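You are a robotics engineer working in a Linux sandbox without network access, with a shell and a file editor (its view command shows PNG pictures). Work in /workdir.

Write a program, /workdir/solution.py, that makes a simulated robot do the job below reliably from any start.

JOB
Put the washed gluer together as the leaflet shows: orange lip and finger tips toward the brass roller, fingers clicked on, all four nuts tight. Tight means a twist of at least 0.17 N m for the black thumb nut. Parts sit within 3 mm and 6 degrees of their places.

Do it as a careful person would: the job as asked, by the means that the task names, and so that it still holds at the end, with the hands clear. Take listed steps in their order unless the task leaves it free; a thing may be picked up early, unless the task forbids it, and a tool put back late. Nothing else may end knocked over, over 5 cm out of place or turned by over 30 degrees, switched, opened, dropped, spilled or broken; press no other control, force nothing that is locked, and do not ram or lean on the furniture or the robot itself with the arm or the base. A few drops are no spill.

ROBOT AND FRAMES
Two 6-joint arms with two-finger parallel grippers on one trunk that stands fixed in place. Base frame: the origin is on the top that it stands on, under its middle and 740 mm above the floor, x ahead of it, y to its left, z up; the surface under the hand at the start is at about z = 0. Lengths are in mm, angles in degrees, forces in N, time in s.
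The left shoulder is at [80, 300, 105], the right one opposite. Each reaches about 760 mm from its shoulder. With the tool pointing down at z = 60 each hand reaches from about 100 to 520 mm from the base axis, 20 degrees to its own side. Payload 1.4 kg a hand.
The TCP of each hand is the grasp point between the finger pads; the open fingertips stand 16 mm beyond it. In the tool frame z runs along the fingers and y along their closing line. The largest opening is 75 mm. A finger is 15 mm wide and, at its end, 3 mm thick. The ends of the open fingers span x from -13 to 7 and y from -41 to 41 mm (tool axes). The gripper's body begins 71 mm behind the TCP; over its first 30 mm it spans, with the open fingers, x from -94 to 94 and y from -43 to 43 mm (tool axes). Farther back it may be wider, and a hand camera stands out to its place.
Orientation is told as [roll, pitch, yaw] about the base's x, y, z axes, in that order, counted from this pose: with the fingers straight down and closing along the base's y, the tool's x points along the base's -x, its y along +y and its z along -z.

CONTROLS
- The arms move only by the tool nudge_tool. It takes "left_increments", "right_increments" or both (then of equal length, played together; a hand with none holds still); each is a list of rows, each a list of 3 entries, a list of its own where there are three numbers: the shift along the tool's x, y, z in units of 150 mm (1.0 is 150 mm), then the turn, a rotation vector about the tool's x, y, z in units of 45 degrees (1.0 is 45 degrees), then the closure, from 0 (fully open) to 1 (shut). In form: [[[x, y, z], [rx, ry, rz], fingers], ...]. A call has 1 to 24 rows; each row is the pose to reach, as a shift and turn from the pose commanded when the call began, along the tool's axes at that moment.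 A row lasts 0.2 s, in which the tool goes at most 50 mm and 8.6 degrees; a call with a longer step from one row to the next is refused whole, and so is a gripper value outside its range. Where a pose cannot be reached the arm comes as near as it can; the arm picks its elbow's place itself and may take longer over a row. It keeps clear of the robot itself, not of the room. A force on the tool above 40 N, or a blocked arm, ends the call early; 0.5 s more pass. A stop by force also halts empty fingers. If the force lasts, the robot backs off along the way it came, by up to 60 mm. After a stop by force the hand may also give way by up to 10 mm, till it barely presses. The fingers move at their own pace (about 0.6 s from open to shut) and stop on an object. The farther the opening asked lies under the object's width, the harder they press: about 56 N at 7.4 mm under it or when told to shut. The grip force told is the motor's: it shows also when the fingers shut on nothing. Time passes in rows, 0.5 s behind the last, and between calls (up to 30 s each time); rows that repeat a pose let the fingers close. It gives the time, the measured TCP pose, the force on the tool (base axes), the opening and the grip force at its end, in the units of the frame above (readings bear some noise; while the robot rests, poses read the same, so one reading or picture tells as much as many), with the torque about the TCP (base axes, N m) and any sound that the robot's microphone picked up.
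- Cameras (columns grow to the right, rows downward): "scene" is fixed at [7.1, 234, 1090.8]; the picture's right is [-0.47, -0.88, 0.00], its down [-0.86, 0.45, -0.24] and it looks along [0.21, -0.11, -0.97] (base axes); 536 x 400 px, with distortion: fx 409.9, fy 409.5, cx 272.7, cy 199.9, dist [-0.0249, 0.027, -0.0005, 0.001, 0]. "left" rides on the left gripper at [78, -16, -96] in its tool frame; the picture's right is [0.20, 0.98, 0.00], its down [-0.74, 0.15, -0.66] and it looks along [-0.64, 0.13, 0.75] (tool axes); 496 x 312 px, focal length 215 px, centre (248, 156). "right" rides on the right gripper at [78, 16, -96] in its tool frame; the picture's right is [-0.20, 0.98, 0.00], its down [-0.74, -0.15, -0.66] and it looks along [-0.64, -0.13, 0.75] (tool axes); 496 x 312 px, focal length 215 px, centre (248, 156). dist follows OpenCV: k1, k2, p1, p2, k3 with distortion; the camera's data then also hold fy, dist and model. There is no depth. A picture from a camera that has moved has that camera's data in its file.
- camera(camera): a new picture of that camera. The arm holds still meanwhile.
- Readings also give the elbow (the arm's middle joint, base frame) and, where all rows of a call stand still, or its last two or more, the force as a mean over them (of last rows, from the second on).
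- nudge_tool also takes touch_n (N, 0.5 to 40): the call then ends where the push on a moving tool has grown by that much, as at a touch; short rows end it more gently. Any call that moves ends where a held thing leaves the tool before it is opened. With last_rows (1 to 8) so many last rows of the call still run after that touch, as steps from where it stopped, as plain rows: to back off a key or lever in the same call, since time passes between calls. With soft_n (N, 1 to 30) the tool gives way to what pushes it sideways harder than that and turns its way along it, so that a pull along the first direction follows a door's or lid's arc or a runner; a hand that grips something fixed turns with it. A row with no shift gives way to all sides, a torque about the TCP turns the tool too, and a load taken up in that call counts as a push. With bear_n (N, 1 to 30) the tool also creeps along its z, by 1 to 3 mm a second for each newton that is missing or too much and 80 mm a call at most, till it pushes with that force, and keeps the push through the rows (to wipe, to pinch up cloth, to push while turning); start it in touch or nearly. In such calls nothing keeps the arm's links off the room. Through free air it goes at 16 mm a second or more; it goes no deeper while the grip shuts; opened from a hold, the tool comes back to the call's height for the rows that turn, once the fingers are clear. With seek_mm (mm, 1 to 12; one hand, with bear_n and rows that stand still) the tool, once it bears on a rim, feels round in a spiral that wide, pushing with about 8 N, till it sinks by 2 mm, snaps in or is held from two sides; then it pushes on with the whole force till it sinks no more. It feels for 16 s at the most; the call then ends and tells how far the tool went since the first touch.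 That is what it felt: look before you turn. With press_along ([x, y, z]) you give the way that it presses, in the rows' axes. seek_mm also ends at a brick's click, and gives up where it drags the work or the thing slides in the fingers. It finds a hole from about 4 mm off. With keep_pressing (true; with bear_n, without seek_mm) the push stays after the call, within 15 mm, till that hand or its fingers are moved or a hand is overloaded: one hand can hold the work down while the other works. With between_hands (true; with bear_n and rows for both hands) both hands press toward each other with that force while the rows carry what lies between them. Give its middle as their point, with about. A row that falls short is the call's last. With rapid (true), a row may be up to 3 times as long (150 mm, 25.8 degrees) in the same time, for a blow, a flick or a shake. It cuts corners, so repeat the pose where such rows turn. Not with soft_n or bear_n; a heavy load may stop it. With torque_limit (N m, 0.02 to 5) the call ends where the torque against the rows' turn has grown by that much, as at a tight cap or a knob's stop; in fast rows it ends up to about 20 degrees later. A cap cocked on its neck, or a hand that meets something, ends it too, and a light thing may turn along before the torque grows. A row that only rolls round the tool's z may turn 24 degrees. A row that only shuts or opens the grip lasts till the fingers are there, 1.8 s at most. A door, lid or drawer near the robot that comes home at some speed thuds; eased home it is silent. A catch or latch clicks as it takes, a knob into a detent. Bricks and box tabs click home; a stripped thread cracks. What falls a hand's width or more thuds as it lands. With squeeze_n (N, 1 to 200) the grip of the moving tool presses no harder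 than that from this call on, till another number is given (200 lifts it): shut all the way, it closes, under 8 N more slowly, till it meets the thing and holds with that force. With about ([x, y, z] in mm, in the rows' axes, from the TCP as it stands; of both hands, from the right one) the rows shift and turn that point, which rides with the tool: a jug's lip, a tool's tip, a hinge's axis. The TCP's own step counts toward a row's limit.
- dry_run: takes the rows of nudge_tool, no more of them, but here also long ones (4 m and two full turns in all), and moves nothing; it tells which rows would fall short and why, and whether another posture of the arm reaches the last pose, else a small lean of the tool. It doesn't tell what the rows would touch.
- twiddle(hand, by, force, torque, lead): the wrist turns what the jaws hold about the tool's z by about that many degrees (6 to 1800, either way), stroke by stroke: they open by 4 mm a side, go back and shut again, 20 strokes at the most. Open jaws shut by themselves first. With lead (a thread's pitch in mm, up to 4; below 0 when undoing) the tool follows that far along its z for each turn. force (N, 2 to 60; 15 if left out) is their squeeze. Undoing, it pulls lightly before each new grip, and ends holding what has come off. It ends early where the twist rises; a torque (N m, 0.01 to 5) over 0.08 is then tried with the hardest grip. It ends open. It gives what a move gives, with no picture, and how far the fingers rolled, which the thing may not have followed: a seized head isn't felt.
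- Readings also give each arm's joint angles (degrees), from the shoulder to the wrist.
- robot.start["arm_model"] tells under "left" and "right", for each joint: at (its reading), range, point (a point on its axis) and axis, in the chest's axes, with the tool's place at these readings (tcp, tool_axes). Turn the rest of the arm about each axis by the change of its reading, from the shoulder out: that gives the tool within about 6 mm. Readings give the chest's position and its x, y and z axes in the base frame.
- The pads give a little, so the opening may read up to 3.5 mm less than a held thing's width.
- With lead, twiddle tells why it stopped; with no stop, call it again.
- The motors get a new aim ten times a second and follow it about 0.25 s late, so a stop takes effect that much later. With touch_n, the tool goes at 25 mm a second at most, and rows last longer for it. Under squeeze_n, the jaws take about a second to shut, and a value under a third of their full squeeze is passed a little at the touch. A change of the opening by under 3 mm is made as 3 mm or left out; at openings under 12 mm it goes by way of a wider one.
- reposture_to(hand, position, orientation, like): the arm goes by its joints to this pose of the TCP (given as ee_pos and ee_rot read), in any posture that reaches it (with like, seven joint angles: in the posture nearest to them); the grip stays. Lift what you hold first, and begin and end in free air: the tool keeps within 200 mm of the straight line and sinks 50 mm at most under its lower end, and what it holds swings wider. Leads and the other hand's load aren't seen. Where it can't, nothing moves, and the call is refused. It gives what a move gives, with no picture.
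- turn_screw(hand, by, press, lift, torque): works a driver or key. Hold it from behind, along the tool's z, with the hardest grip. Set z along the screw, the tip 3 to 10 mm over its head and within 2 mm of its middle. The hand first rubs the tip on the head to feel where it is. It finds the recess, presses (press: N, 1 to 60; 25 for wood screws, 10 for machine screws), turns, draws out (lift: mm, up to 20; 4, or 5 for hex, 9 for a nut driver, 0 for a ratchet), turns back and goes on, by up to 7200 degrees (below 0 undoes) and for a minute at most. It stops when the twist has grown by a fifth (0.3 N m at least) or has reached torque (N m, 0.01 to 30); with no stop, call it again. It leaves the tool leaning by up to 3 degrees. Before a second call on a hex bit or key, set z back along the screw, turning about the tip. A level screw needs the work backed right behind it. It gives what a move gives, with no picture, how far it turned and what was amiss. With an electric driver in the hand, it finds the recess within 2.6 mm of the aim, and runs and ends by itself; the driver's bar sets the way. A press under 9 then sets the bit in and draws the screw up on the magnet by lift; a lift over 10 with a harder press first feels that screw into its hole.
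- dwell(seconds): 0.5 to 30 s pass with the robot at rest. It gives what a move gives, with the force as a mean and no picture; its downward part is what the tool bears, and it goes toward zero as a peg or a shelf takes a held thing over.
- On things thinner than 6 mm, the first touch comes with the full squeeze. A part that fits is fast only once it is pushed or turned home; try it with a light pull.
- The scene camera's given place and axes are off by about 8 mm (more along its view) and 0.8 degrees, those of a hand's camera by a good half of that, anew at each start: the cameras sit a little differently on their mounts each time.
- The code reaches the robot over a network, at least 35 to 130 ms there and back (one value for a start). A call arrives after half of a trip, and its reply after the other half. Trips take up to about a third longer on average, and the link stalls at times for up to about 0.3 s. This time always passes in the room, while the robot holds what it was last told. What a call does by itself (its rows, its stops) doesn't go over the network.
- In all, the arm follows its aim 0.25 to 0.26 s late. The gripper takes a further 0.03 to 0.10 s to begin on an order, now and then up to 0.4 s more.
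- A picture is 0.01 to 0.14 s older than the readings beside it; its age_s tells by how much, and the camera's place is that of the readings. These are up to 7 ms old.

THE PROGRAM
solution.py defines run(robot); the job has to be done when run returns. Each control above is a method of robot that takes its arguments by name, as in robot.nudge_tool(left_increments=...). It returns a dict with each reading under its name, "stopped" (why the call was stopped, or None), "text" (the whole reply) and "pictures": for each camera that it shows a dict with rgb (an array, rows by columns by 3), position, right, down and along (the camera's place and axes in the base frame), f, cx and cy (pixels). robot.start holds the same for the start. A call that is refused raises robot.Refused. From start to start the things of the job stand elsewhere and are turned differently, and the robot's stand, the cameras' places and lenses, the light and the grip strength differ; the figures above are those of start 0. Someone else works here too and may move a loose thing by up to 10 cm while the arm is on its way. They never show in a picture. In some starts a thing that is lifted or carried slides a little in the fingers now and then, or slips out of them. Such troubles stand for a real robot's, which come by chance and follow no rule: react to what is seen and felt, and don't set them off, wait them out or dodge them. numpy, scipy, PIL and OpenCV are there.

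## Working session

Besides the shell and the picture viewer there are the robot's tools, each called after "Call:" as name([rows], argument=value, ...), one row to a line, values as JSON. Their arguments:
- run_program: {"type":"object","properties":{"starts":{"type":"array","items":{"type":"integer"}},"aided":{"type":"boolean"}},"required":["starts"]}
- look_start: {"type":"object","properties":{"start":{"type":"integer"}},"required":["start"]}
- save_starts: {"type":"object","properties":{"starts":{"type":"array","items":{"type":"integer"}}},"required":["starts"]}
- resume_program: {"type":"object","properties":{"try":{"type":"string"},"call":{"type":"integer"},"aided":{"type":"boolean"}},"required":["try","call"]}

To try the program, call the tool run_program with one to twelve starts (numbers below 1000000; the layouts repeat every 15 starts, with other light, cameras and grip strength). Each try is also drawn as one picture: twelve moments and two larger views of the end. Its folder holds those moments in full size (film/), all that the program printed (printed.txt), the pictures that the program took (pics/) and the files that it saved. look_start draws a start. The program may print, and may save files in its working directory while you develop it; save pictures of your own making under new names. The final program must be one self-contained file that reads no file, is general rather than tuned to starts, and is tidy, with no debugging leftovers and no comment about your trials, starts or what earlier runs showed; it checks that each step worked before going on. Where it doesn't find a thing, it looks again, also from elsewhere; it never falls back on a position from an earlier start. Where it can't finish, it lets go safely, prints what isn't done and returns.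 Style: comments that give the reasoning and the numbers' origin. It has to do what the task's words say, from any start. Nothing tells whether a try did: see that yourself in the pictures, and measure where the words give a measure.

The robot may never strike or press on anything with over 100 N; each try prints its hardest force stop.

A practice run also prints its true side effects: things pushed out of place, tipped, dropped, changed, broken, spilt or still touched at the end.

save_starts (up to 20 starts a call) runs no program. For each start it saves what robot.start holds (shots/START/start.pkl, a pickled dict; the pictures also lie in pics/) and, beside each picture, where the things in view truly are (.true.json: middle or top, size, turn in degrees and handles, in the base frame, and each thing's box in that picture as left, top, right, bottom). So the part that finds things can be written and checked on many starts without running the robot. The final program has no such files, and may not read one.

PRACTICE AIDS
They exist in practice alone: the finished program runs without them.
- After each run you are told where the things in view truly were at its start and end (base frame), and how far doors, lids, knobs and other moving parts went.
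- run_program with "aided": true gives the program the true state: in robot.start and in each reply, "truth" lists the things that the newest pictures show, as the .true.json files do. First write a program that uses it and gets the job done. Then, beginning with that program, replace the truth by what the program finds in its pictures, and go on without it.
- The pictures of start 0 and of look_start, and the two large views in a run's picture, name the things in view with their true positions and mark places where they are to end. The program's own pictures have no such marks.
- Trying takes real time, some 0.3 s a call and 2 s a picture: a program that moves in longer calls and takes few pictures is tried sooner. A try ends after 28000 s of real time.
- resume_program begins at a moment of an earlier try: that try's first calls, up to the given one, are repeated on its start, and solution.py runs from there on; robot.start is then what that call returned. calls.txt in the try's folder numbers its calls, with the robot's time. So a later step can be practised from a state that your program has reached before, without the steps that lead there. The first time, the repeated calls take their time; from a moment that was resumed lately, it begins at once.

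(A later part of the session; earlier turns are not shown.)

```bash
cd /workdir && cat src/p4_parts.py
```

```text
# ---------------------------------------------------------------------------------------------
# The parts, and how they are found
# ---------------------------------------------------------------------------------------------

# Ranges of (redder, bluer, brighter) against the table, wide enough for highlights and shade.
BARE = (-0.07, -0.08, -1.2), (0.07, 0.08, 0.6)
STEEL = (0.08, 0.03, -0.6), (0.3, 0.24, 3)
BLACK = (0.07, 0.0, -4), (0.3, 0.3, -0.25)
NYLON = (0.08, -0.09, -0.6), (0.28, 0.11, 3)
BRASS = (0.08, -3, -2), (0.55, -0.22, 3)
BRONZE = (0.2, -3, -2), (0.7, -0.25, 3)
RED = (0.55, -0.25, -3), (3, 0.3, 3)
ORANGE = (0.5, -0.8, -3), (0.9, -0.25, 3)
PAPER = (0.08, -3, -4), (3, 3, 3)


def painted(colour, limits):
    return cv2.inRange(colour.astype(np.float32), *limits) / np.float32(255)


# Where the fingertips may take a part (a list of x, y, z), whether they close along "x" or "y", and its width there.
Hold = namedtuple("Hold", "tips across width")


class Kind:
    """A kind of part.

    seats: its places (x, y, z) in the frame's axes
    entry: the height over its seat at which it enters its guides
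    hold: how it is held as a rule
    spare: another hold, which only serves to get it out of a cramped spot
    weight: roughly, as the arm's sag showed it
    period: the turn about the vertical after which it looks and fits the same (0 if it is round)
    rests: the heights at which its origin may lie before it is picked up
    coloured: picks the solids that have the colour, if not all have it
    ledge: for what goes in tipped, the height over its seat at which its low side is in and its high side still out
    tip: the roll and pitch with which it goes in, which lower one side by 5 mm
    aside: how far along x it keeps off its seat on the way down, to clear the caps or the pillars
    proud: how high over its seat it stays when it has only been dropped in
    least: the likeness from which a find is believed
    """

    def __init__(self, name, shape, colour, seats, entry, hold, weight=0.0, period=180, rests=(0,),
                 coloured=slice(None), ledge=None, tip=(3.5, 0), aside=0.0, proud=0.0, least=0.55, spare=None):
        self.name, self.shape, self.colour, self.entry, self.weight = name, shape, colour, entry, weight
        self.seats, self.count = [shift(*seat) for seat in seats], len(seats)
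        self.hold, self.spare = hold, spare
        self.period, self.rests = period, rests
        self.ledge, self.tip, self.aside, self.proud, self.least = ledge, tip, aside, proud, least
        self.floor = -shape.corners[:, 2].min()  # its origin's height on the bare table
        self.patch = Shape(3.0)
        for corners in shape.corners_by_solid[coloured]:
            self.patch.solid(corners)
        self.patch.done()
        self.upright, self.toppled, self.tumble = self, [], None

    @property
    def unsure(self):
        """By how much a rough look leaves its turn open: altogether, if it is small."""
        return self.period / 2 if self.shape.radius < 35 else 8

    def turns(self):
        return [turn(yaw=yaw) for yaw in range(0, 360, self.period or 45)]

    def may_topple(self, lie, hold, tumble):
        """Adds a side on which it may lie after a fall.

        lie: the roll and pitch that put it there
        hold: as above, in level axes under the middle of its first solid
        tumble: the roll and pitch that take it well past its tipping point, one side nearer to upright
        """
        side = self.shape.grounded(turn(*lie) @ shift(*-self.shape.corners_by_solid[0].mean(0)))
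        kind = copy(self)
        kind.shape, kind.patch, kind.period = self.shape.turned(side), self.patch.turned(side), 360
        kind.hold, kind.spare = hold, None
        kind.tumble = kind.shape.grounded(turn(*tumble))
        kind.label = f'{lie}'  # dbg
        self.toppled.append(kind)

    def sides(self):
        return [self.upright] + self.upright.toppled

    def flat(self):
        """The ways in which it may lie flat over a spot on the table; each is a list of poses."""
        return [[shift(z=z)] for z in {*self.rests, self.floor}]

    def propped(self):
        """The same for leaning on something: a finger with its tip, a long part with one side up to 24 mm higher."""
        if self.upright is FINGER and self.shape.half[0] > 15:
            return [[self.shape.grounded(turn(pitch=pitch)) for pitch in (10, 20, 30, 40)]]
        if self.shape.radius < 35:
            return []
        rolls, pitches = (np.degrees(np.arctan(np.arange(-24, 25, 6) / max(40, 2 * self.shape.half[k]))) for k in (1, 0))
        pitches = [0] if self.floor else pitches  # a roller looks the same at any pitch
        return [[raised(self.shape.grounded(turn(roll, pitch)), z)
                 for roll in rolls for pitch in pitches for z in (0, 7, 14) if roll or pitch]]


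def on_cheeks(z):
    return [(0, a * CHEEK_Y, z) for a in SIGNS]


PAN = Kind("glue pan", pan_shape(), STEEL, [(0, 0, BASE_TOP)], 7,
           Hold([(a * 37, y, 15) for a in SIGNS for y in (-19, 19)], "x", 2), 1.6, ledge=6.2, tip=(2.2, 4.2))
BRASS_ROLLER = Kind("brass roller", roller_shape(20, 7), BRASS, [(0, 0, SILL + 20)], 15,
                    Hold([(0, 0, -12)], "x", 40), 5.0, rests=(25,), coloured=slice(1), ledge=11.2)
BLACK_ROLLER = Kind("black roller", roller_shape(14, 6), BLACK, [(0, 0, SILL + 54.4)], 13,
                    Hold([(0, 0, -10)], "x", 28), 2.0, rests=(25,), coloured=slice(1), ledge=7.0)
WIPER = Kind("wiper bar", bar_shape(True), ORANGE, [(-NOTCH_X, 0, NOTCH_FLOOR - 3)], 22,
             Hold([(0, y, 9) for y in (0, -25, 25)], "x", 15.8), 1.2, period=360, coloured=slice(3, 4), ledge=16.9,
             aside=0.9, spare=Hold([(0, y, 9) for y in (-50, 50)], "x", 15.8))
PEG_BAR = Kind("peg bar", bar_shape(False), STEEL, [(NOTCH_X, 0, NOTCH_FLOOR - 3)], 17,
               Hold([(0, y, 3) for y in (0, -20, 20, -35, 35, -55, 55)], "x", 15.8), 1.5, ledge=16.9)
PLATE = Kind("feed plate", plate_shape(), STEEL, [(PILLAR_X, 0, PILLAR_TOP)], 10,
             Hold([(0, y, z) for y in (0, -45, 45) for z in (-1, -7)], "x", 56), 1.5, rests=(0, 10), aside=-5.0, least=0.65)
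# The strip is only looked for, never moved. The rollers' cradles look rather like it, and like the plate.
STRIP = Kind("strip", strip_shape(), NYLON, [(0, 0, 0)], 0, None, least=0.75)
CAP = Kind("red cap", cap_shape(), RED, on_cheeks(POST_TOP), 22.5, Hold([(x, 0, 1.5) for x in (0, -25, 25)], "y", 17.8))
BRONZE_BEARING = Kind("bronze bearing", bearing_shape(15, 30), BRONZE, on_cheeks(SILL), 64,
                      Hold([(0, 0, 12)], "y", 19), 1.0, spare=Hold([(0, 0, 12)], "x", 38))
NYLON_BEARING = Kind("nylon bearing", bearing_shape(19.4, 32), NYLON, on_cheeks(SILL + 30), 34,
                     Hold([(0, 0, 12)], "y", 19), spare=Hold([(0, 0, 12)], "x", 38))
FINGER = Kind("brass finger", finger_shape(), BRASS, [(NOTCH_X, a * PEG_PITCH, NOTCH_FLOOR + 13) for a in (-1, 0, 1)],
              6.5, Hold([(0, 0, 3)], "y", 13.8), period=360, spare=Hold([(0, 0, 7.2)], "x", 17.8))
NUT = Kind("thumb nut", nut_shape(), BLACK, [(b * STUD_X, a * CHEEK_Y, POST_TOP + 10) for a in SIGNS for b in SIGNS],
           12.5, Hold([(0, 0, 2)], "y", 24.4), period=0, proud=6.0)
# The large ones first: the small ones are not looked for on top of them.
KINDS = PAN, BRASS_ROLLER, BLACK_ROLLER, WIPER, PLATE, PEG_BAR, STRIP, CAP, BRONZE_BEARING, NYLON_BEARING, FINGER, NUT

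# The hand can lean by 36 degrees either way about the fingers' closing line, or by 55 degrees sideways,
# before it meets the table. The parts tip over at 55 degrees at most, the long ones at 45.
for roll in (90, -90, 180):
    FINGER.may_topple((roll, 0), Hold([(0, 0, 3.5)], "y", 13.8), (0, 72))
FINGER.may_topple((0, 90), Hold([(0, 0, 5.5)], "y", 13.8), (0, -72))
for bearing in (BRONZE_BEARING, NYLON_BEARING):
    bearing.may_topple((90, 0), Hold([(0, 0, 3)], "x", 38), (-72, 0))
    bearing.may_topple((0, 90), Hold([(0, 0, 14)], "y", 19), (0, -72))
    bearing.may_topple((180, 0), Hold([(0, 0, 14)], "y", 19), (0, 72))
NUT.may_topple((90, 0), Hold([(0, 0, 6)], "x", 24.4), (-72, 0))
CAP.may_topple((90, 0), Hold([(0, 0, 8)], "y", 9.5), (-50, 0))
WIPER.may_topple((0, -90), Hold([(0, 0, 8)], "x", 15.8), (0, 55))
WIPER.may_topple((180, 0), Hold([(0, 0, 11)], "x", 15.8), (0, -55))
PEG_BAR.may_topple((0, 90), Hold([(0, y, 8) for y in (-20, 20)], "x", 15.8), (0, -55))


class Part:
    def __init__(self, kind, pose):
        self.kind = kind
        self.pose = pose  # None while it is held
        self.first_pose = self.taken_from = pose
        self.in_hand = self.grasped = None  # its pose in the tool's axes while it is held, and before any wobble
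        self.width = None  # where it is held
        self.fallen = False  # whether it has gone missing once, so that it may lie on any side
        self.refused = set()  # grips that have led to trouble
        self.seat = None  # its seat in the frame's axes, while it stands in that seat's guides
        self.fitted = False  # whether it is to stay there
        self.tight = False

    @property
    def shape(self):
        return self.kind.shape


class Overhead:
    """The table from straight above, put together from pictures; rows go along x, columns along y."""
    CELL, CORNER, SIZE = 2.0, np.array([40.0, -540.0]), (570, 310)

    def __init__(self, views, height):
        to_table = np.array([[0, self.CELL, self.CORNER[0]], [self.CELL, 0, self.CORNER[1]], [0, 0, height], [0, 0, 1]])
        total, weights = 0, np.full(self.SIZE[::-1], 1e-12)
        for view in views:
            lens = np.array([[view.focal, 0, view.centre[0]], [0, view.focal, view.centre[1]], [0, 0, 1]])
            warp = lens @ inv(view.camera)[:3] @ to_table
            pixels = np.mgrid[:view.size[0], :view.size[1]].T.reshape(-1, 2)
            rays = view.on_plane(pixels, height) - view.camera[:3, 3]
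            # The steepest view of a spot rules, since it shows the least of the things' sides.
            weight = (np.maximum(-rays[:, 2], 0) / norm(rays, axis=1)).reshape(view.size[::-1]) ** 12
            weight = (weight * ~view.hand_mask() * (weight > 1e-5)).astype(np.float32)
            flat = cv2.warpPerspective(np.dstack([view.colour, weight]).astype(np.float32), warp, self.SIZE,
                                       flags=cv2.INTER_LINEAR | cv2.WARP_INVERSE_MAP)
            total, weights = total + flat[..., :3] * flat[..., 3:], weights + flat[..., 3]
        self.colour, self.seen = total / weights[..., None], weights > 1e-6
        self.bare = painted(self.colour, BARE) * self.seen

    def footprint(self, bodies, grow=0.0, corner=CORNER, size=SIZE):
        mask = np.zeros(size[::-1], np.uint8)
        for shape, pose in bodies:
            for corners in shape.corners_by_solid:
                cells = (moved(pose, corners)[:, :2] - corner)[:, ::-1] / self.CELL
                cv2.fillConvexPoly(mask, cv2.convexHull((16 * cells).round().astype(np.int32)), 1, shift=4)
        return cv2.dilate(mask, cv2.getStructuringElement(cv2.MORPH_ELLIPSE, (2 * round(grow / self.CELL) + 1,) * 2))

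    def cover(self, values, mask):
        """The mean of the values under a mask, for every place of its middle."""
        return cv2.filter2D(values.astype(np.float32), -1, np.float32(mask / mask.sum()), borderType=cv2.BORDER_CONSTANT)

    def stencil(self, shape, yaw, grow=0.0):
        half = int((norm(shape.corners[:, :2], axis=1).max() + 30) / self.CELL)
        return self.footprint([(shape, turn(yaw=yaw))], grow, -half * self.CELL, (2 * half + 1,) * 2)

    def peaks(self, scores, yaws, apart, count):
        """The best poses of a stack of score maps, one for each yaw, that lie `apart` from each other."""
        best, poses = np.max(scores, axis=0), []
        for _ in range(count):
            row, column = np.unravel_index(best.argmax(), best.shape)
            if best[row, column] <= 0:
                break
            yaw = yaws[np.argmax([score[row, column] for score in scores])]
            poses.append(shift(*self.CORNER + self.CELL * np.array([row, column])) @ turn(yaw=yaw))
            cv2.circle(best, (int(column), int(row)), int(apart / self.CELL), 0, -1)
        return poses

    def candidates(self, kind, taken):
        """Poses at which the kind's outline is filled with its colour and has none of it round it."""
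        paint = painted(self.colour, kind.colour) * self.seen * (1 - self.footprint(taken))
        yaws, scores = range(0, kind.period or 1, 6 if kind.shape.radius > 60 else 15), []
        for yaw in yaws:
            ring = self.stencil(kind.shape, yaw, 14) - self.stencil(kind.shape, yaw, 4)
            inside = self.cover(paint, self.stencil(kind.patch, yaw))
            scores.append((inside - 0.25) * (1.2 + self.cover(self.bare - paint, ring)))
        return self.peaks(scores, yaws, 20, kind.count + 3)

    def leaflet(self, frame):
        """The pose of the leaflet's board: a straight edge of its width with bare table before it."""
        margin, yaws, scores = Shape(8.0), np.arange(-24, 25, 1.5), []
        margin.box((0, 12), (-212, 212), (0, 1))
        margin.done()
        paper = painted(self.colour, PAPER) * self.seen
        for yaw in yaws:
            inside = self.stencil(margin, yaw)
            before = self.footprint([(margin, turn(yaw=yaw) @ shift(x=-14))], 0, -(len(inside) // 2) * self.CELL, inside.shape)
            scores.append(self.cover(paper, inside) - self.cover(paper, before) - 0.5)
        behind = self.CORNER[0] + self.CELL * np.arange(self.SIZE[1]) > frame[0, 3] + 60
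        return self.peaks(np.array(scores) * behind[:, None], yaws, 20, 1)


def clear_views(views, shape, pose, others):
    """The views that show most of a shape, the clearest first."""
    merits = []
    for view in views:
        points = moved(inv(view.camera) @ pose, shape.skin[::1 + len(shape.skin) // 40])
        share = view.unblocked(points, others).mean()
        merits.append((share > 0.4) * share ** 2 / norm(points.mean(0)))
    return [views[k] for k in np.argsort(merits)[::-1] if merits[k] > 0]


def likeness(view, kind, fit, others=()):
    """How well a fit explains the picture, from 0 to 1: by its edges and by its colour."""
    mask = view.silhouette([(kind.patch, fit.pose)]) & ~view.hand_mask() & ~view.silhouette(others)
    paint = painted(view.colour, kind.colour)[mask]
    return fit.share * (min(1.0, 0.3 + paint.mean()) if len(paint) else 1.0)


def lying(view, kind, guesses, reach, spread, others=()):
    """The best fit of a loose part within `reach` mm and `spread` degrees of one of the guesses."""
    step = min(10.0, np.degrees(3 / kind.shape.radius))
    yaws = np.arange(-(spread // step), spread // step + 1) * step if kind.period else [0]
    fits = []
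    for pose in view.sweep(kind.shape, [swivelled(guess, yaw) for guess in guesses for yaw in yaws], grid(reach, 1.5), 4):
        sigma = sigmas((4, 4, 0.5), (0.2, 0.2, 6)) if is_flat(pose) else sigmas((4, 4, 3), (4, 4, 6))
        fits.append(view.fit(kind.shape, pose, sigma, others=others, reaches=(3, 2, 2, 1.5, 1.5)))
        # Free to tilt, a wrong fit scores higher.
        fits[-1].likeness = likeness(view, kind, fits[-1]) - 0.05 * (not is_flat(pose))
    return max(fits, key=lambda fit: fit.likeness)


def is_flat(pose):
    return tilt_of(pose) < 1.5


def search(kind, views, taken, screens, lies):
    """Where the views show parts of a kind, outside the `taken` bodies, as (likeness, part).

    lies: lists of poses over a spot on the table, of which each list gets a try of its own
    """
    found, overhead = [], Overhead(views, kind.rests[0] + kind.shape.centre[2])
    for guess in overhead.candidates(kind, taken):
        clear = clear_views(views, kind.shape, raised(guess, kind.rests[0]), screens)[:3]
        for poses in lies:
            for first in clear[:2]:
                fit = lying(first, kind, [guess @ pose for pose in poses], 12, kind.unsure, screens)
                # A look-alike may fit from one side, but not from all.
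                fits = [fit] + [lying(view, kind, [fit.pose], 3, 0, screens) for view in clear if view is not first]
                # The kit's parts lie on the table; look-alikes of other kits stand in their trays.
                own, grown = (overhead.footprint([(kind.shape, fit.pose)], grow) for grow in (0, 24))
                alone = min(1.0, 0.7 + overhead.bare[(grown > own) & overhead.seen].mean())
                found.append((alone * np.mean([each.likeness for each in fits]), Part(kind, fit.pose)))
    return found
```

```bash
cd /workdir && cat src/p5_bench.py
```

```text
# ---------------------------------------------------------------------------------------------
# The bench: what stands where, and how the arms get about
# ---------------------------------------------------------------------------------------------

FOOT, TRUNK, LEAFLET, CRADLE = post_shape(62, 170), post_shape(45, 420), leaflet_shape(), cradle_shape()
CRUISE = 135.0  # clears the studs, the tallest thing of the kit, while the arms are not yet calibrated


class Bench:
    def __init__(self, robot):
        self.robot = robot
        self.arms = [Arm(robot, "left"), Arm(robot, "right")]
        self.frame = None  # the gluer frame's pose
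        self.sightings = {}  # for each view, the frame in the tool's axes and a weight matrix
        self.fixtures = [(FOOT, shift(*arm.foot)) for arm in self.arms] + [(TRUNK, np.eye(4))]
        # Until the leaflet is found, the hands keep out of all the room behind the frame.
        self.leaflet = [(LEAFLET, shift(440, y)) for y in (-130, 230)]
        self.parts = []
        self.last_seen = {}  # for each kind, where a part of it went missing
        self.bare = None  # a top view of the table, for finding a spot to put something down

    def screens(self):
        return self.leaflet + ([] if self.frame is None else [(FRAME, self.frame)])

    def obstacles(self, without=()):
        return self.fixtures + self.screens() + [(part.shape, part.pose) for part in self.parts
                                                 if part.pose is not None and part not in without]

    def assembly(self, but=None):
        return [(part.shape, part.pose) for part in self.parts if part.seat is not None and part.kind is not but]

    # Getting about

    def bodies(self, arm, tool, opening=None):
        held = [] if arm.held is None else [(arm.held.shape, tool @ arm.held.in_hand)]
        return hand_bodies(tool, arm.opening if opening is None else opening) + held

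    def way_is_free(self, arm, a, b, margin):
        """Whether the way by the joints keeps off what is known, and above the loose parts, which may be moved."""
        obstacles = self.obstacles()
        count = int(max(gap(arm.pose_at(a), arm.pose_at(b))[0] / 15, abs(a - b).max() / 5)) + 1
        for k in range(count + 1):
            bodies = self.bodies(arm, arm.pose_at(a + (b - a) * k / count))
            if lowest(bodies) < 42 or clearance(bodies, obstacles, 12.0) < margin:
                return False
        return True

    def robot_allows(self, arm, path):
        """Asks the robot whether a list of joint angles keeps clear of its own body."""
        path = path[::-(1 + len(path) // 24)][::-1]
        text = self.robot.dry_run(**arm.rows([arm.forward(arm.aim_for(q))[0] for q in path]))["text"]
        note('dry', text[:200]) if "fall short" in text else None  # dbg
        return "fall short" not in text

    def column(self, arm, q):
        """Joint angles from q upward in steps of 15 mm, as far as the arm gets without touching anything."""
        column, obstacles = [q], self.obstacles()
        margin = min(2, clearance(self.bodies(arm, arm.pose_at(q)), obstacles) - 0.5)
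        for height in range(15, 215, 15):
            higher = arm.lifted(q, height)
            if higher is None or clearance(self.bodies(arm, arm.pose_at(higher)), obstacles) < margin:
                break
            column.append(higher)
        return column

    def travel(self, arm, q):
        """Takes the arm to these joint angles: up, across at the lowest level that is free, and down."""
        columns = [self.column(arm, end) for end in (arm.goal, q)]
        heights = [np.array([arm.pose_at(each)[2, 3] for each in column]) for column in columns]
        levels = sorted({tuple(min(len(z) - 1, int((z < level).sum())) for z in heights) for level in range(0, 420, 15)})
        # Beside a tall thing there may be no way with 12 mm to spare; then the highest way is the safest.
        ways = [(level, 12, False) for level in levels]
        ways += [(level, 0.4, detour) for detour in (False, True) for level in levels[:-5:-1]]
        for (i, j), margin, detour in ways:
            up, down = columns[0][:i + 1], columns[1][j::-1]
            stops = [up[-1], down[0]]
            if detour:  # the arm swings round and rolls the hand while it is bent as when parked
                stops[1:1] = [np.r_[stop[0], self.parked(arm)[1:5], stop[5]] for stop in stops]
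            if all(self.way_is_free(arm, a, b, margin) for a, b in zip(stops, stops[1:])):
                across = [each for a, b in zip(stops, stops[1:]) for each in arm.eased(a, b)]
                if self.robot_allows(arm, up + across + down):
                    if not arm.aim_known:
                        arm.follow(up)
                        arm.renew_aim()
                        up = up[-1:]
                    note('  DETOUR') if detour else None  # dbg
                    return arm.follow(up[1:] + across + down[1:])
        raise Trouble("there is no free way")

    def viewpoint(self, arm, point, distance, yaws=(0, 45, -45, 90, -90), leans=(0, 10, 20, 30, 40), floor=60):
        """Joint angles that show a point in the half of the picture that the fingers leave free."""
        in_tool = moved(arm.mount, np.array([0, -0.27, 0.96]) * distance)
        obstacles = self.obstacles()
        for yaw in yaws:
            for lean in leans:
                tool = shift(*point) @ tool_pose((0, 0, 0), arm.bearing_of(point) + yaw, lean) @ shift(*-in_tool)
                q, bodies = arm.joints_for(tool, spare=4), self.bodies(arm, tool)
                if q is not None and lowest(bodies) > floor and clearance(bodies, obstacles, 15.0) >= 15:
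                    return q
        return None

    def look_from(self, arm, q):
        """A picture taken at these joint angles, or None if the arm cannot get there."""
        if q is None:
            return None
        try:
            self.travel(arm, q)
        except Trouble:
            return None
        return arm.picture()

    def look_at(self, arm, point, distance, **limits):
        return self.look_from(arm, self.viewpoint(arm, point, distance, **limits))

    def parked(self, arm):
        return arm.needs(tool_pose(arm.foot + [250, arm.sign * 60, 185], arm.sign * 14, 15))

    def park(self, arm):
        if abs(self.parked(arm) - arm.goal).max() > 5:
            self.travel(arm, self.parked(arm))

    def make_room(self, arm):
        for other in self.arms:
            if other is not arm:
                self.park(other)

    # Calibration

    def adjust(self):
        """Refines the arms' errors and the frame's pose so that they explain all sightings of the frame."""
        # Joints are off by degrees, links and feet by millimetres; the frame lies flat on the table.
        spread = np.r_[np.radians([2.0] * 6), sigmas((1.5, 0.7, 1.5), 0.3), sigmas((2, 2, 4), (0.5, 0.7, 0.5))]
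        prior = np.r_[spread, spread, 1e3, 1e3, 1e3] ** -2.0
        for _ in range(3):
            H, g = np.diag(prior), -prior * np.r_[self.arms[0].errors, self.arms[1].errors, 0, 0, 0]
            for view, (seen, weight) in self.sightings.items():
                arm = view.arm
                back, J = inv(arm.pose_at(view.q)), np.zeros((6, 39))
                first = 18 * self.arms.index(arm)
                J[:, first:first + 18] = np.c_[arm.forward(view.q + arm.offsets)[1], np.eye(6),
                                               adjoint(back @ shift(*arm.foot))]
                J[:, 36:] = -adjoint(back @ self.frame)[:, [0, 1, 5]]
                error = untwist(back @ self.frame @ inv(seen))
                weight = weight / (1 + error @ weight @ error / 100)
                H, g = H + J.T @ weight @ J, g + J.T @ weight @ error
            step = np.linalg.solve(H, g)
            for k, arm in enumerate(self.arms):
                arm.set_errors(arm.errors + step[18 * k:18 * k + 18])
            self.frame = self.frame @ twist([step[36], step[37], 0, 0, 0, step[38]])

    def sight_frame(self, view, guesses, tilts=(0,), reach=20):
        """Looks for the frame round the guesses, allowing for a camera that is off by the tilts."""
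        view.arm.mount_camera(view)
        self.sightings.pop(view, None)
        best = Fit(None)
        for guess in guesses:
            poses = [about(view.tool[:3, 3], turn(a, b)) @ guess @ turn(yaw=yaw)
                     for a in tilts for b in tilts for yaw in tilts]
            for pose in view.slide(FRAME, poses, reach, count=4):
                fit = view.fit(FRAME, pose, sigmas(15, 5), view.tool, reaches=(8, 8, 6, 6, 5, 4, 3, 2, 1.5, 1.5))
                if fit.count > 200 and fit.share > best.share:
                    best = fit
            if best.share > 0.8:
                break
        note('frame', view.arm.side, best.share, best.count, '' if self.frame is None or best.pose is None else untwist(inv(self.frame) @ best.pose) * U)  # dbg
        if best.share < 0.7:  # a wrong place gives about 0.6, the right one 0.85
            return False
        if self.frame is None:
            self.frame = shift(*best.pose[:2, 3]) @ turn(yaw=yaw_of(best.pose))
        noise = inv(best.information + np.diag(sigmas(20, 10) ** -2.0)) + np.diag(sigmas(0.3, 0.08) ** 2)
        self.sightings[view] = inv(view.tool) @ best.pose, inv(noise)
        return True

    def move_frame(self, pose):
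        """Takes note that the frame, which stands loose, has been shifted with all that is in it."""
        pose = shift(*pose[:2, 3]) @ turn(yaw=yaw_of(pose))
        for part in self.parts:
            if part.seat is not None:
                part.pose = pose @ inv(self.frame) @ part.pose
        self.frame = pose

    def calibrate(self, arm):
        """Looks at the frame from many postures, which shows the errors of the arm's readings."""
        unsure = (-5, 0, 5), 36
        for point in ((330, 0, 0), (330, 150, 0), (330, -150, 0)):
            view = self.look_at(arm, point if self.frame is None else self.frame[:3, 3], 330, floor=CRUISE)
            if view is not None and arm.calibrate_camera():
                arm.mount_camera(view)
                known = [] if self.frame is None else [self.frame]
                if self.sight_frame(view, known + frame_guesses(view), *unsure):
                    break
        else:
            raise Trouble("the frame was not found")
        views = [view]
        for x, y, distance, yaw, lean in ((0, 40, 300, 45, 10), (-30, 60, 270, 85, 0), (0, 0, 260, 20, 35),
                                          (30, -20, 260, -10, 10), (0, 0, 300, -45, 15), (-40, 50, 280, -85, 0),
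                                          (-20, -40, 270, -60, 30), (0, 70, 260, 0, 0)):
            self.adjust()
            view = self.look_at(arm, moved(self.frame, (x, arm.sign * y, 20)), distance, yaws=(yaw, 0.6 * yaw),
                                leans=range(lean, 45, 8), floor=CRUISE - 10)
            if view is not None:
                views.append(view)
                self.sight_frame(view, [self.frame]) or self.sight_frame(view, [self.frame], *unsure)
        self.adjust()
        return views

    def survey(self, arm):
        """Pictures of the table in a fan round the arm's foot; each shows a strip 170 mm wide and 500 mm long."""
        views = []
        for bearing in (50, 30, 10, -10, -30, -48, -65):
            yaw = arm.sign * bearing
            q = arm.joints_for(tool_pose(arm.foot + moved(turn(yaw=yaw), (260, 0, 80)), yaw - arm.sign * 90, -10))
            view = None if q is None else self.look_from(arm, arm.lifted(q, 80))
            views += [view] if view else []
        return views

    def begin(self):
        """Calibrates the arms, and finds the leaflet and the parts in the pictures taken on the way."""
        for arm in self.arms:
            arm.follow(arm.eased(arm.goal, arm.lifted(arm.goal, 70)))
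            arm.renew_aim()
        views = []
        for arm in self.arms:
            views += self.calibrate(arm) + self.survey(arm)
            self.park(arm)
        for _ in range(2):  # now that the errors are roughly known, a wrong first fit can be put right
            for view in views:
                self.sight_frame(view, [self.frame], reach=8)
            self.adjust()
        for view in views:
            view.arm.mount_camera(view)
        note('errors', *[arm.errors * np.r_[[57.3] * 6, U, U] for arm in self.arms], untwist(self.frame) * U)  # dbg
        self.bare = Overhead(views, 0)
        self.leaflet = [(LEAFLET, pose) for pose in self.bare.leaflet(self.frame)] or self.leaflet
        for kind in KINDS:
            self.take_stock(kind, views)
        self.fixtures += [(CRADLE, part.pose) for part in self.parts if part.kind in (BRASS_ROLLER, BLACK_ROLLER)]

    # Finding the parts

    def missing(self, kind):
        return kind.count - sum(part.kind.upright is kind for part in self.parts)

    def lose(self, part, pose):
        self.parts.remove(part)
        self.last_seen[part.kind.upright] = pose[:3, 3]

    def take_stock(self, kind, views, fallen=False):
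        """Adds those parts of a kind that the views show and that are not yet known."""
        taken = [body for body in self.obstacles() if body[0] not in (CRADLE, STRIP.shape)]  # these two bear parts

        def best(found):
            kept, covered = [], self.bare.footprint(taken)
            for score, part in sorted(found, key=lambda item: -item[0]):
                own = self.bare.footprint([(part.shape, part.pose)])
                if (own & covered).sum() < 0.3 * own.sum():
                    kept.append((score, part))
                    covered |= own
            note('stock', kind.name, *[f'{s:.2f}{getattr(p.kind, "label", "")}@{p.pose[0, 3]:.0f},{p.pose[1, 3]:.0f},{p.pose[2, 3]:.0f},{yaw_of(p.pose):.0f}/{tilt_of(p.pose):.0f}' for s, p in kept[:self.missing(kind) + 1]])  # dbg
            return kept[:self.missing(kind)]

        def find(side, lies):
            return search(side, views, taken, self.screens(), lies)

        if fallen:
            found = [each for side in kind.sides() for each in find(side, side.flat())]
            if sum(score > 0.8 for score, _ in best(found)) < self.missing(kind):
                found += [each for side in kind.sides() for each in find(side, side.propped())]
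        else:
            found = find(kind, [[shift(z=z)] for z in kind.rests])
        for score, part in best(found):
            if score > kind.least:
                part.fallen = fallen
                self.parts.append(part)

    def look_round(self, kind, point):
        """Looks for missing parts of a kind near a point, and failing that on the whole table."""
        views = []
        for arm in sorted(self.arms, key=lambda arm: norm(point[:2] - arm.foot[:2])):
            self.make_room(arm)
            for dx, dy, yaw in ((0, 0, 0), (0, 0, 70), (0, 0, -70), (-70, 0, 0), (70, 0, 0), (0, -80, 0), (0, 80, 0)):
                view = self.look_at(arm, np.array([point[0] + dx, point[1] + dy, 0]), 250 + kind.shape.radius / 2,
                                    yaws=(yaw,) if yaw else (0, 45, -45, 90, -90), leans=(-10, 0, 10, 20, 30))
                views += [view] if view else []
            if len(views) > 2:
                break
        if views:
            self.take_stock(kind, views, fallen=True)
        if self.missing(kind):
            views = []
            for arm in self.arms:
                self.make_room(arm)
                views += self.survey(arm)
            self.take_stock(kind, views, fallen=True)


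def frame_guesses(view):
    """Poses round the largest blue patch on the table, the likeliest first."""
    redder, bluer, _ = view.colour.transpose(2, 0, 1)
    mask = cv2.morphologyEx(((bluer > 0.22) & (redder < 0.05)).astype(np.uint8), cv2.MORPH_OPEN, np.ones((5, 5)))
    points = view.on_plane(np.argwhere(mask)[:, ::-1], BASE_TOP)
    points = points[norm(points, axis=1) < 560]
    if len(points) < 2000:
        return []
    x, y, _ = np.percentile(points, (5, 95), axis=0).mean(0)
    offsets = [(dx, dy, yaw) for dx in range(-60, 61, 20) for dy in range(-60, 61, 20) for yaw in range(-30, 31, 10)]
    offsets.sort(key=lambda o: np.hypot(o[0], o[1]) + 3 * abs(o[2]))
    return [shift(x + dx, y + dy) @ turn(yaw=yaw) for dx, dy, yaw in offsets[:60]]
```

```bash
cd /workdir && cat src/p6_plans.py
```

```text
# ---------------------------------------------------------------------------------------------
# Choosing grips
# ---------------------------------------------------------------------------------------------

PICK_GAP, RELEASE_GAP, STROKE_GAP = 12.0, 6.0, 9.0  # by how much the fingers stand wider than the part
HOVER = 45.0  # the fingertips then clear the tallest loose part
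NUT_HOVER = 22.0  # and then a nut that stands at the top of its thread


class Grip:
    """A way of holding a part: the arm, and the tool's pose in the part's axes."""

    def __init__(self, arm, kind, hold, tips, yaw, lean, slack=PICK_GAP):
        self.arm, self.kind, self.width, self.tips, self.lean, self.slack = arm, kind, hold.width, tips, lean, slack
        yaw += 90 * (hold.across == "x")
        self.key = arm.side, tips, yaw, lean
        # A fingertip is 10.8 mm wide, with its middle at (1.6, 0, 16) in the tool's axes.
        corner = 5.4 * abs(np.sin(np.radians(lean)))
        self.tool = shift(*tips) @ tool_pose((0, 0, corner), yaw, lean) @ shift(-1.6, 0, -16)

    def access(self, part):
        """From how high a part is approached, and with how much wider fingers: there is less room in the frame."""
        return (HOVER, self.slack) if part.seat is None else (part.kind.entry + 14, RELEASE_GAP)

    def cost(self, pose, rise, slack, obstacles):
        """How awkward it is to hold the part at this pose and to lift it by `rise`; infinite if it cannot be done."""
        tool = pose @ self.tool
        low = self.arm.joints_for(tool, spare=2.5)
        high = None if low is None else self.arm.joints_for(raised(tool, rise), low, spare=2.5)
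        if high is None:
            return np.inf
        opening = min(OPEN, self.width + slack)
        hand = hand_bodies(tool, opening)
        if lowest(hand[:2]) < -4 or lowest(hand[2:]) < 2:  # only the fingertips may press on the table, with 2 N
            return np.inf
        room = min(clearance(hand_bodies(raised(tool, height), opening), obstacles, 6.0)
                   for height in np.linspace(0, rise, 4))
        if room < 0.5:
            return np.inf
        spare = min(self.arm.spare(low), self.arm.spare(high))
        far = norm(tool[:2, 3] - self.arm.foot[:2])  # a stretched arm is softer, a folded one meets its own foot
        off_centre = (2 * norm(self.tips[:2]) / self.kind.shape.radius) ** 2
        return (self.lean / 25) ** 2 + 4 / spare + 1 / room + (far / 450) ** 4 + (150 / far) ** 4 + off_centre


class Plan:
    """One move of a part: the grip, the pose at which it ends, and whether that is to "seat", "rest" or "tumble" it."""

    def __init__(self, cost, part, grip, target, purpose):
        self.cost, self.part, self.grip, self.target, self.purpose = cost, part, grip, target, purpose


def cheapest(plans):
    if not plans:
        raise Trouble("there is no way to take it there")
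    return min(plans, key=lambda plan: plan.cost)


class Planner:
    def __init__(self, bench):
        self.bench = bench

    def grips(self, kind, cramped=False):
        """The usual grips; for a cramped spot, more of them, with the fingers opened less."""
        holds = [kind.hold, kind.spare] if cramped and kind.spare else [kind.hold]
        yaws = range(0, 360, 180 if kind.period else 45)
        leans, slack = (range(-56, 57, 7), RELEASE_GAP) if cramped else (range(-42, 43, 7), PICK_GAP)
        return [Grip(arm, kind, hold, tips, yaw, lean, slack)
                for arm in self.bench.arms for hold in holds for tips in hold.tips for yaw in yaws for lean in leans]

    def starts(self, parts):
        """The ways to pick up one of these like parts, as (cost, part, grip), the best first."""
        for cramped in (False, True):
            starts = [(grip.cost(part.pose, *grip.access(part), self.bench.obstacles([part])), part, grip)
                      for part in parts for grip in self.grips(part.kind, cramped) if grip.key not in part.refused]
            starts = sorted((start for start in starts if start[0] < np.inf), key=lambda start: start[0])
            if starts:
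                break
        return starts

    def next_move(self, kind, seat):
        """The best way to get one of the loose parts of a kind to its seat, or else toward it."""
        bench = self.bench
        loose = [part for part in bench.parts if part.kind.upright is kind and not part.fitted]
        astray = [part for part in loose if part.seat is not None]  # what stands in the frame has to be dealt with first
        fallen = [part for part in loose if part.kind is not kind or kind is FINGER and not is_flat(part.pose)]
        if fallen and not astray:
            return self.toward_upright(fallen[0])
        starts = self.starts(astray or loose)
        if kind is PLATE:
            # On the bare table, the fingertips get only its 4 mm of thickness, and the least slide drops it.
            # On its strip they reach past it.
            deep = [start for start in starts if start[2].tips[2] < -5]
            if not deep and not astray:
                with suppress(Trouble):
                    return self.toward(starts, [part.pose @ shift(z=10) for part in bench.parts if part.kind is STRIP], "rest")
            starts = deep or starts
        return self.toward(starts, [bench.frame @ seat], "seat")

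    def toward(self, starts, places, purpose):
        """The best move from one of the starts to one of the places, or to a stop on the way there."""
        if not starts or not places:
            raise Trouble("there is no way to take it there")
        kind, endings = starts[0][1].kind, {}
        poses = [place @ each for place in places for each in kind.turns()]
        obstacles = self.bench.obstacles([part for _, part, _ in starts if part.seat is not None or kind.count == 1])
        rise = kind.entry + 14 if purpose == "seat" else HOVER
        for grip in self.grips(kind):
            cost, k = min((grip.cost(pose, rise, RELEASE_GAP, obstacles), k) for k, pose in enumerate(poses))
            if cost < np.inf:
                endings[grip.key] = cost, poses[k], grip
        plans = [Plan(cost + endings[grip.key][0], part, grip, endings[grip.key][1], purpose)
                 for cost, part, grip in starts if grip.key in endings]
        # From a hand that leans far, the camera sees the seat too flatly: a stop on the way is better.
        steep = [plan for plan in plans if abs(plan.grip.lean) <= 21 or purpose == "rest"]
        final_grips = [grip for _, _, grip in sorted(endings.values(), key=lambda ending: ending[0])
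                       if abs(grip.lean) <= 21 or not plans]
        return cheapest(steep or self.relays(starts, final_grips) or plans)

    def relays(self, starts, final_grips):
        """Moves to spots on the table from which one of the first of the final grips can take the part on."""
        plans = []
        final_grips = [grip for grip in final_grips if grip.tips[2] + grip.kind.floor > -5][:3]
        for cost, part, grip in starts[:6] if final_grips else ():
            obstacles = self.bench.obstacles([part])
            for pose in self.free_poses(part, (grip.arm, final_grips[0].arm)):
                total = cost + grip.cost(pose, HOVER, RELEASE_GAP, obstacles)
                if total < np.inf:
                    total += min(each.cost(pose, HOVER, PICK_GAP, obstacles) for each in final_grips)
                if total < np.inf:
                    plans.append(Plan(total, part, grip, pose, "rest"))
                if len(plans) > 11:
                    return plans
        return plans

    def toward_upright(self, part):
        """A move that tumbles a toppled part onto its next side, or else lays it flat where there is room for that."""
        kind, starts, obstacles, plans = part.kind, self.starts([part]), self.bench.obstacles([part]), []

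        def suits(grip):
            if kind is kind.upright:
                return grip.lean == 0
            return lowest(hand_bodies(kind.tumble @ grip.tool, grip.width)[2:]) > 2

        if kind is not kind.upright and is_flat(part.pose):
            for cost, _, grip in [start for start in starts if suits(start[2])][:4]:
                for spot in self.free_poses(part, [grip.arm]):
                    total = cost + grip.cost(spot @ kind.tumble, HOVER, RELEASE_GAP, obstacles)
                    plans += [Plan(total, part, grip, spot @ kind.tumble, "tumble")] if total < np.inf else []
        next_grips = [grip for grip in self.grips(kind) if starts and grip.arm is starts[0][2].arm and suits(grip)]
        return cheapest(plans or self.relays(starts, next_grips))

    def free_poses(self, part, arms):
        """Poses of the part on bare table, the handiest for these arms first."""
        bench, top = self.bench, self.bench.bare
        gone = top.footprint([(each.shape, each.first_pose) for each in bench.parts], 12)
        free = (cv2.medianBlur(top.bare.astype(np.uint8), 5) | gone) > top.footprint(bench.obstacles([part]))
        poses = []
        for yaw in range(0, 360, 20):
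            under, round_it = (top.cover(free, top.stencil(part.shape, yaw, grow)) for grow in (10, 30))
            for row, column in np.argwhere(under[::10, ::10] > 0.999) * 10:
                point = top.CORNER + top.CELL * np.array([row, column])
                far = [norm(point - arm.foot[:2]) for arm in arms]
                if point[0] > 130 and min(far) > 180:
                    pose = shift(*point, part.kind.floor) @ turn(yaw=yaw)
                    poses.append((max(far) - 300 * round_it[row, column], pose))
        return [pose for _, pose in sorted(poses, key=lambda item: item[0])[:250]]

    def resting_places(self, arm):
        """Where this arm can put down what it holds: best where it came from."""
        part, obstacles = arm.held, self.bench.obstacles()
        for pose in ([] if part.taken_from is None else [part.taken_from]) + self.free_poses(part, [arm]):
            tool = pose @ inv(part.in_hand)
            if (all(arm.joints_for(raised(tool, height)) is not None for height in (-3, HOVER))
                    and clearance(hand_bodies(tool, part.width + RELEASE_GAP), obstacles) > 0):
                yield pose

    def strokes(self, nut):
        """The grip that turns a nut on its stud the farthest at a time, and its yaws, clockwise in steps of 10 degrees."""
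        obstacles, centre, ways = self.bench.obstacles([nut]), (self.bench.frame @ nut.seat)[:3, 3], []
        for arm in self.bench.arms:
            for lean in range(-21, 22, 7):
                grip, yaws = Grip(arm, NUT, NUT.hold, (0, 0, 3.5), 0, lean), []
                for yaw in arm.bearing_of(centre) + np.arange(170, -171, -10):
                    tool = shift(*centre) @ turn(yaw=yaw) @ grip.tool
                    free = (all(arm.joints_for(raised(tool, height), spare=3) is not None for height in (0, NUT_HOVER))
                            and clearance(hand_bodies(tool, grip.width + STROKE_GAP), obstacles) > 2)
                    yaws = yaws[-17:] + [yaw] if free else []
                    ways.append((len(yaws) - abs(lean) / 7 - 6 * (grip.key in nut.refused), grip, yaws))
        _, grip, yaws = max(ways, key=lambda way: way[0])
        if len(yaws) < 4:
            raise Trouble("it is out of reach")
        return grip, yaws
```

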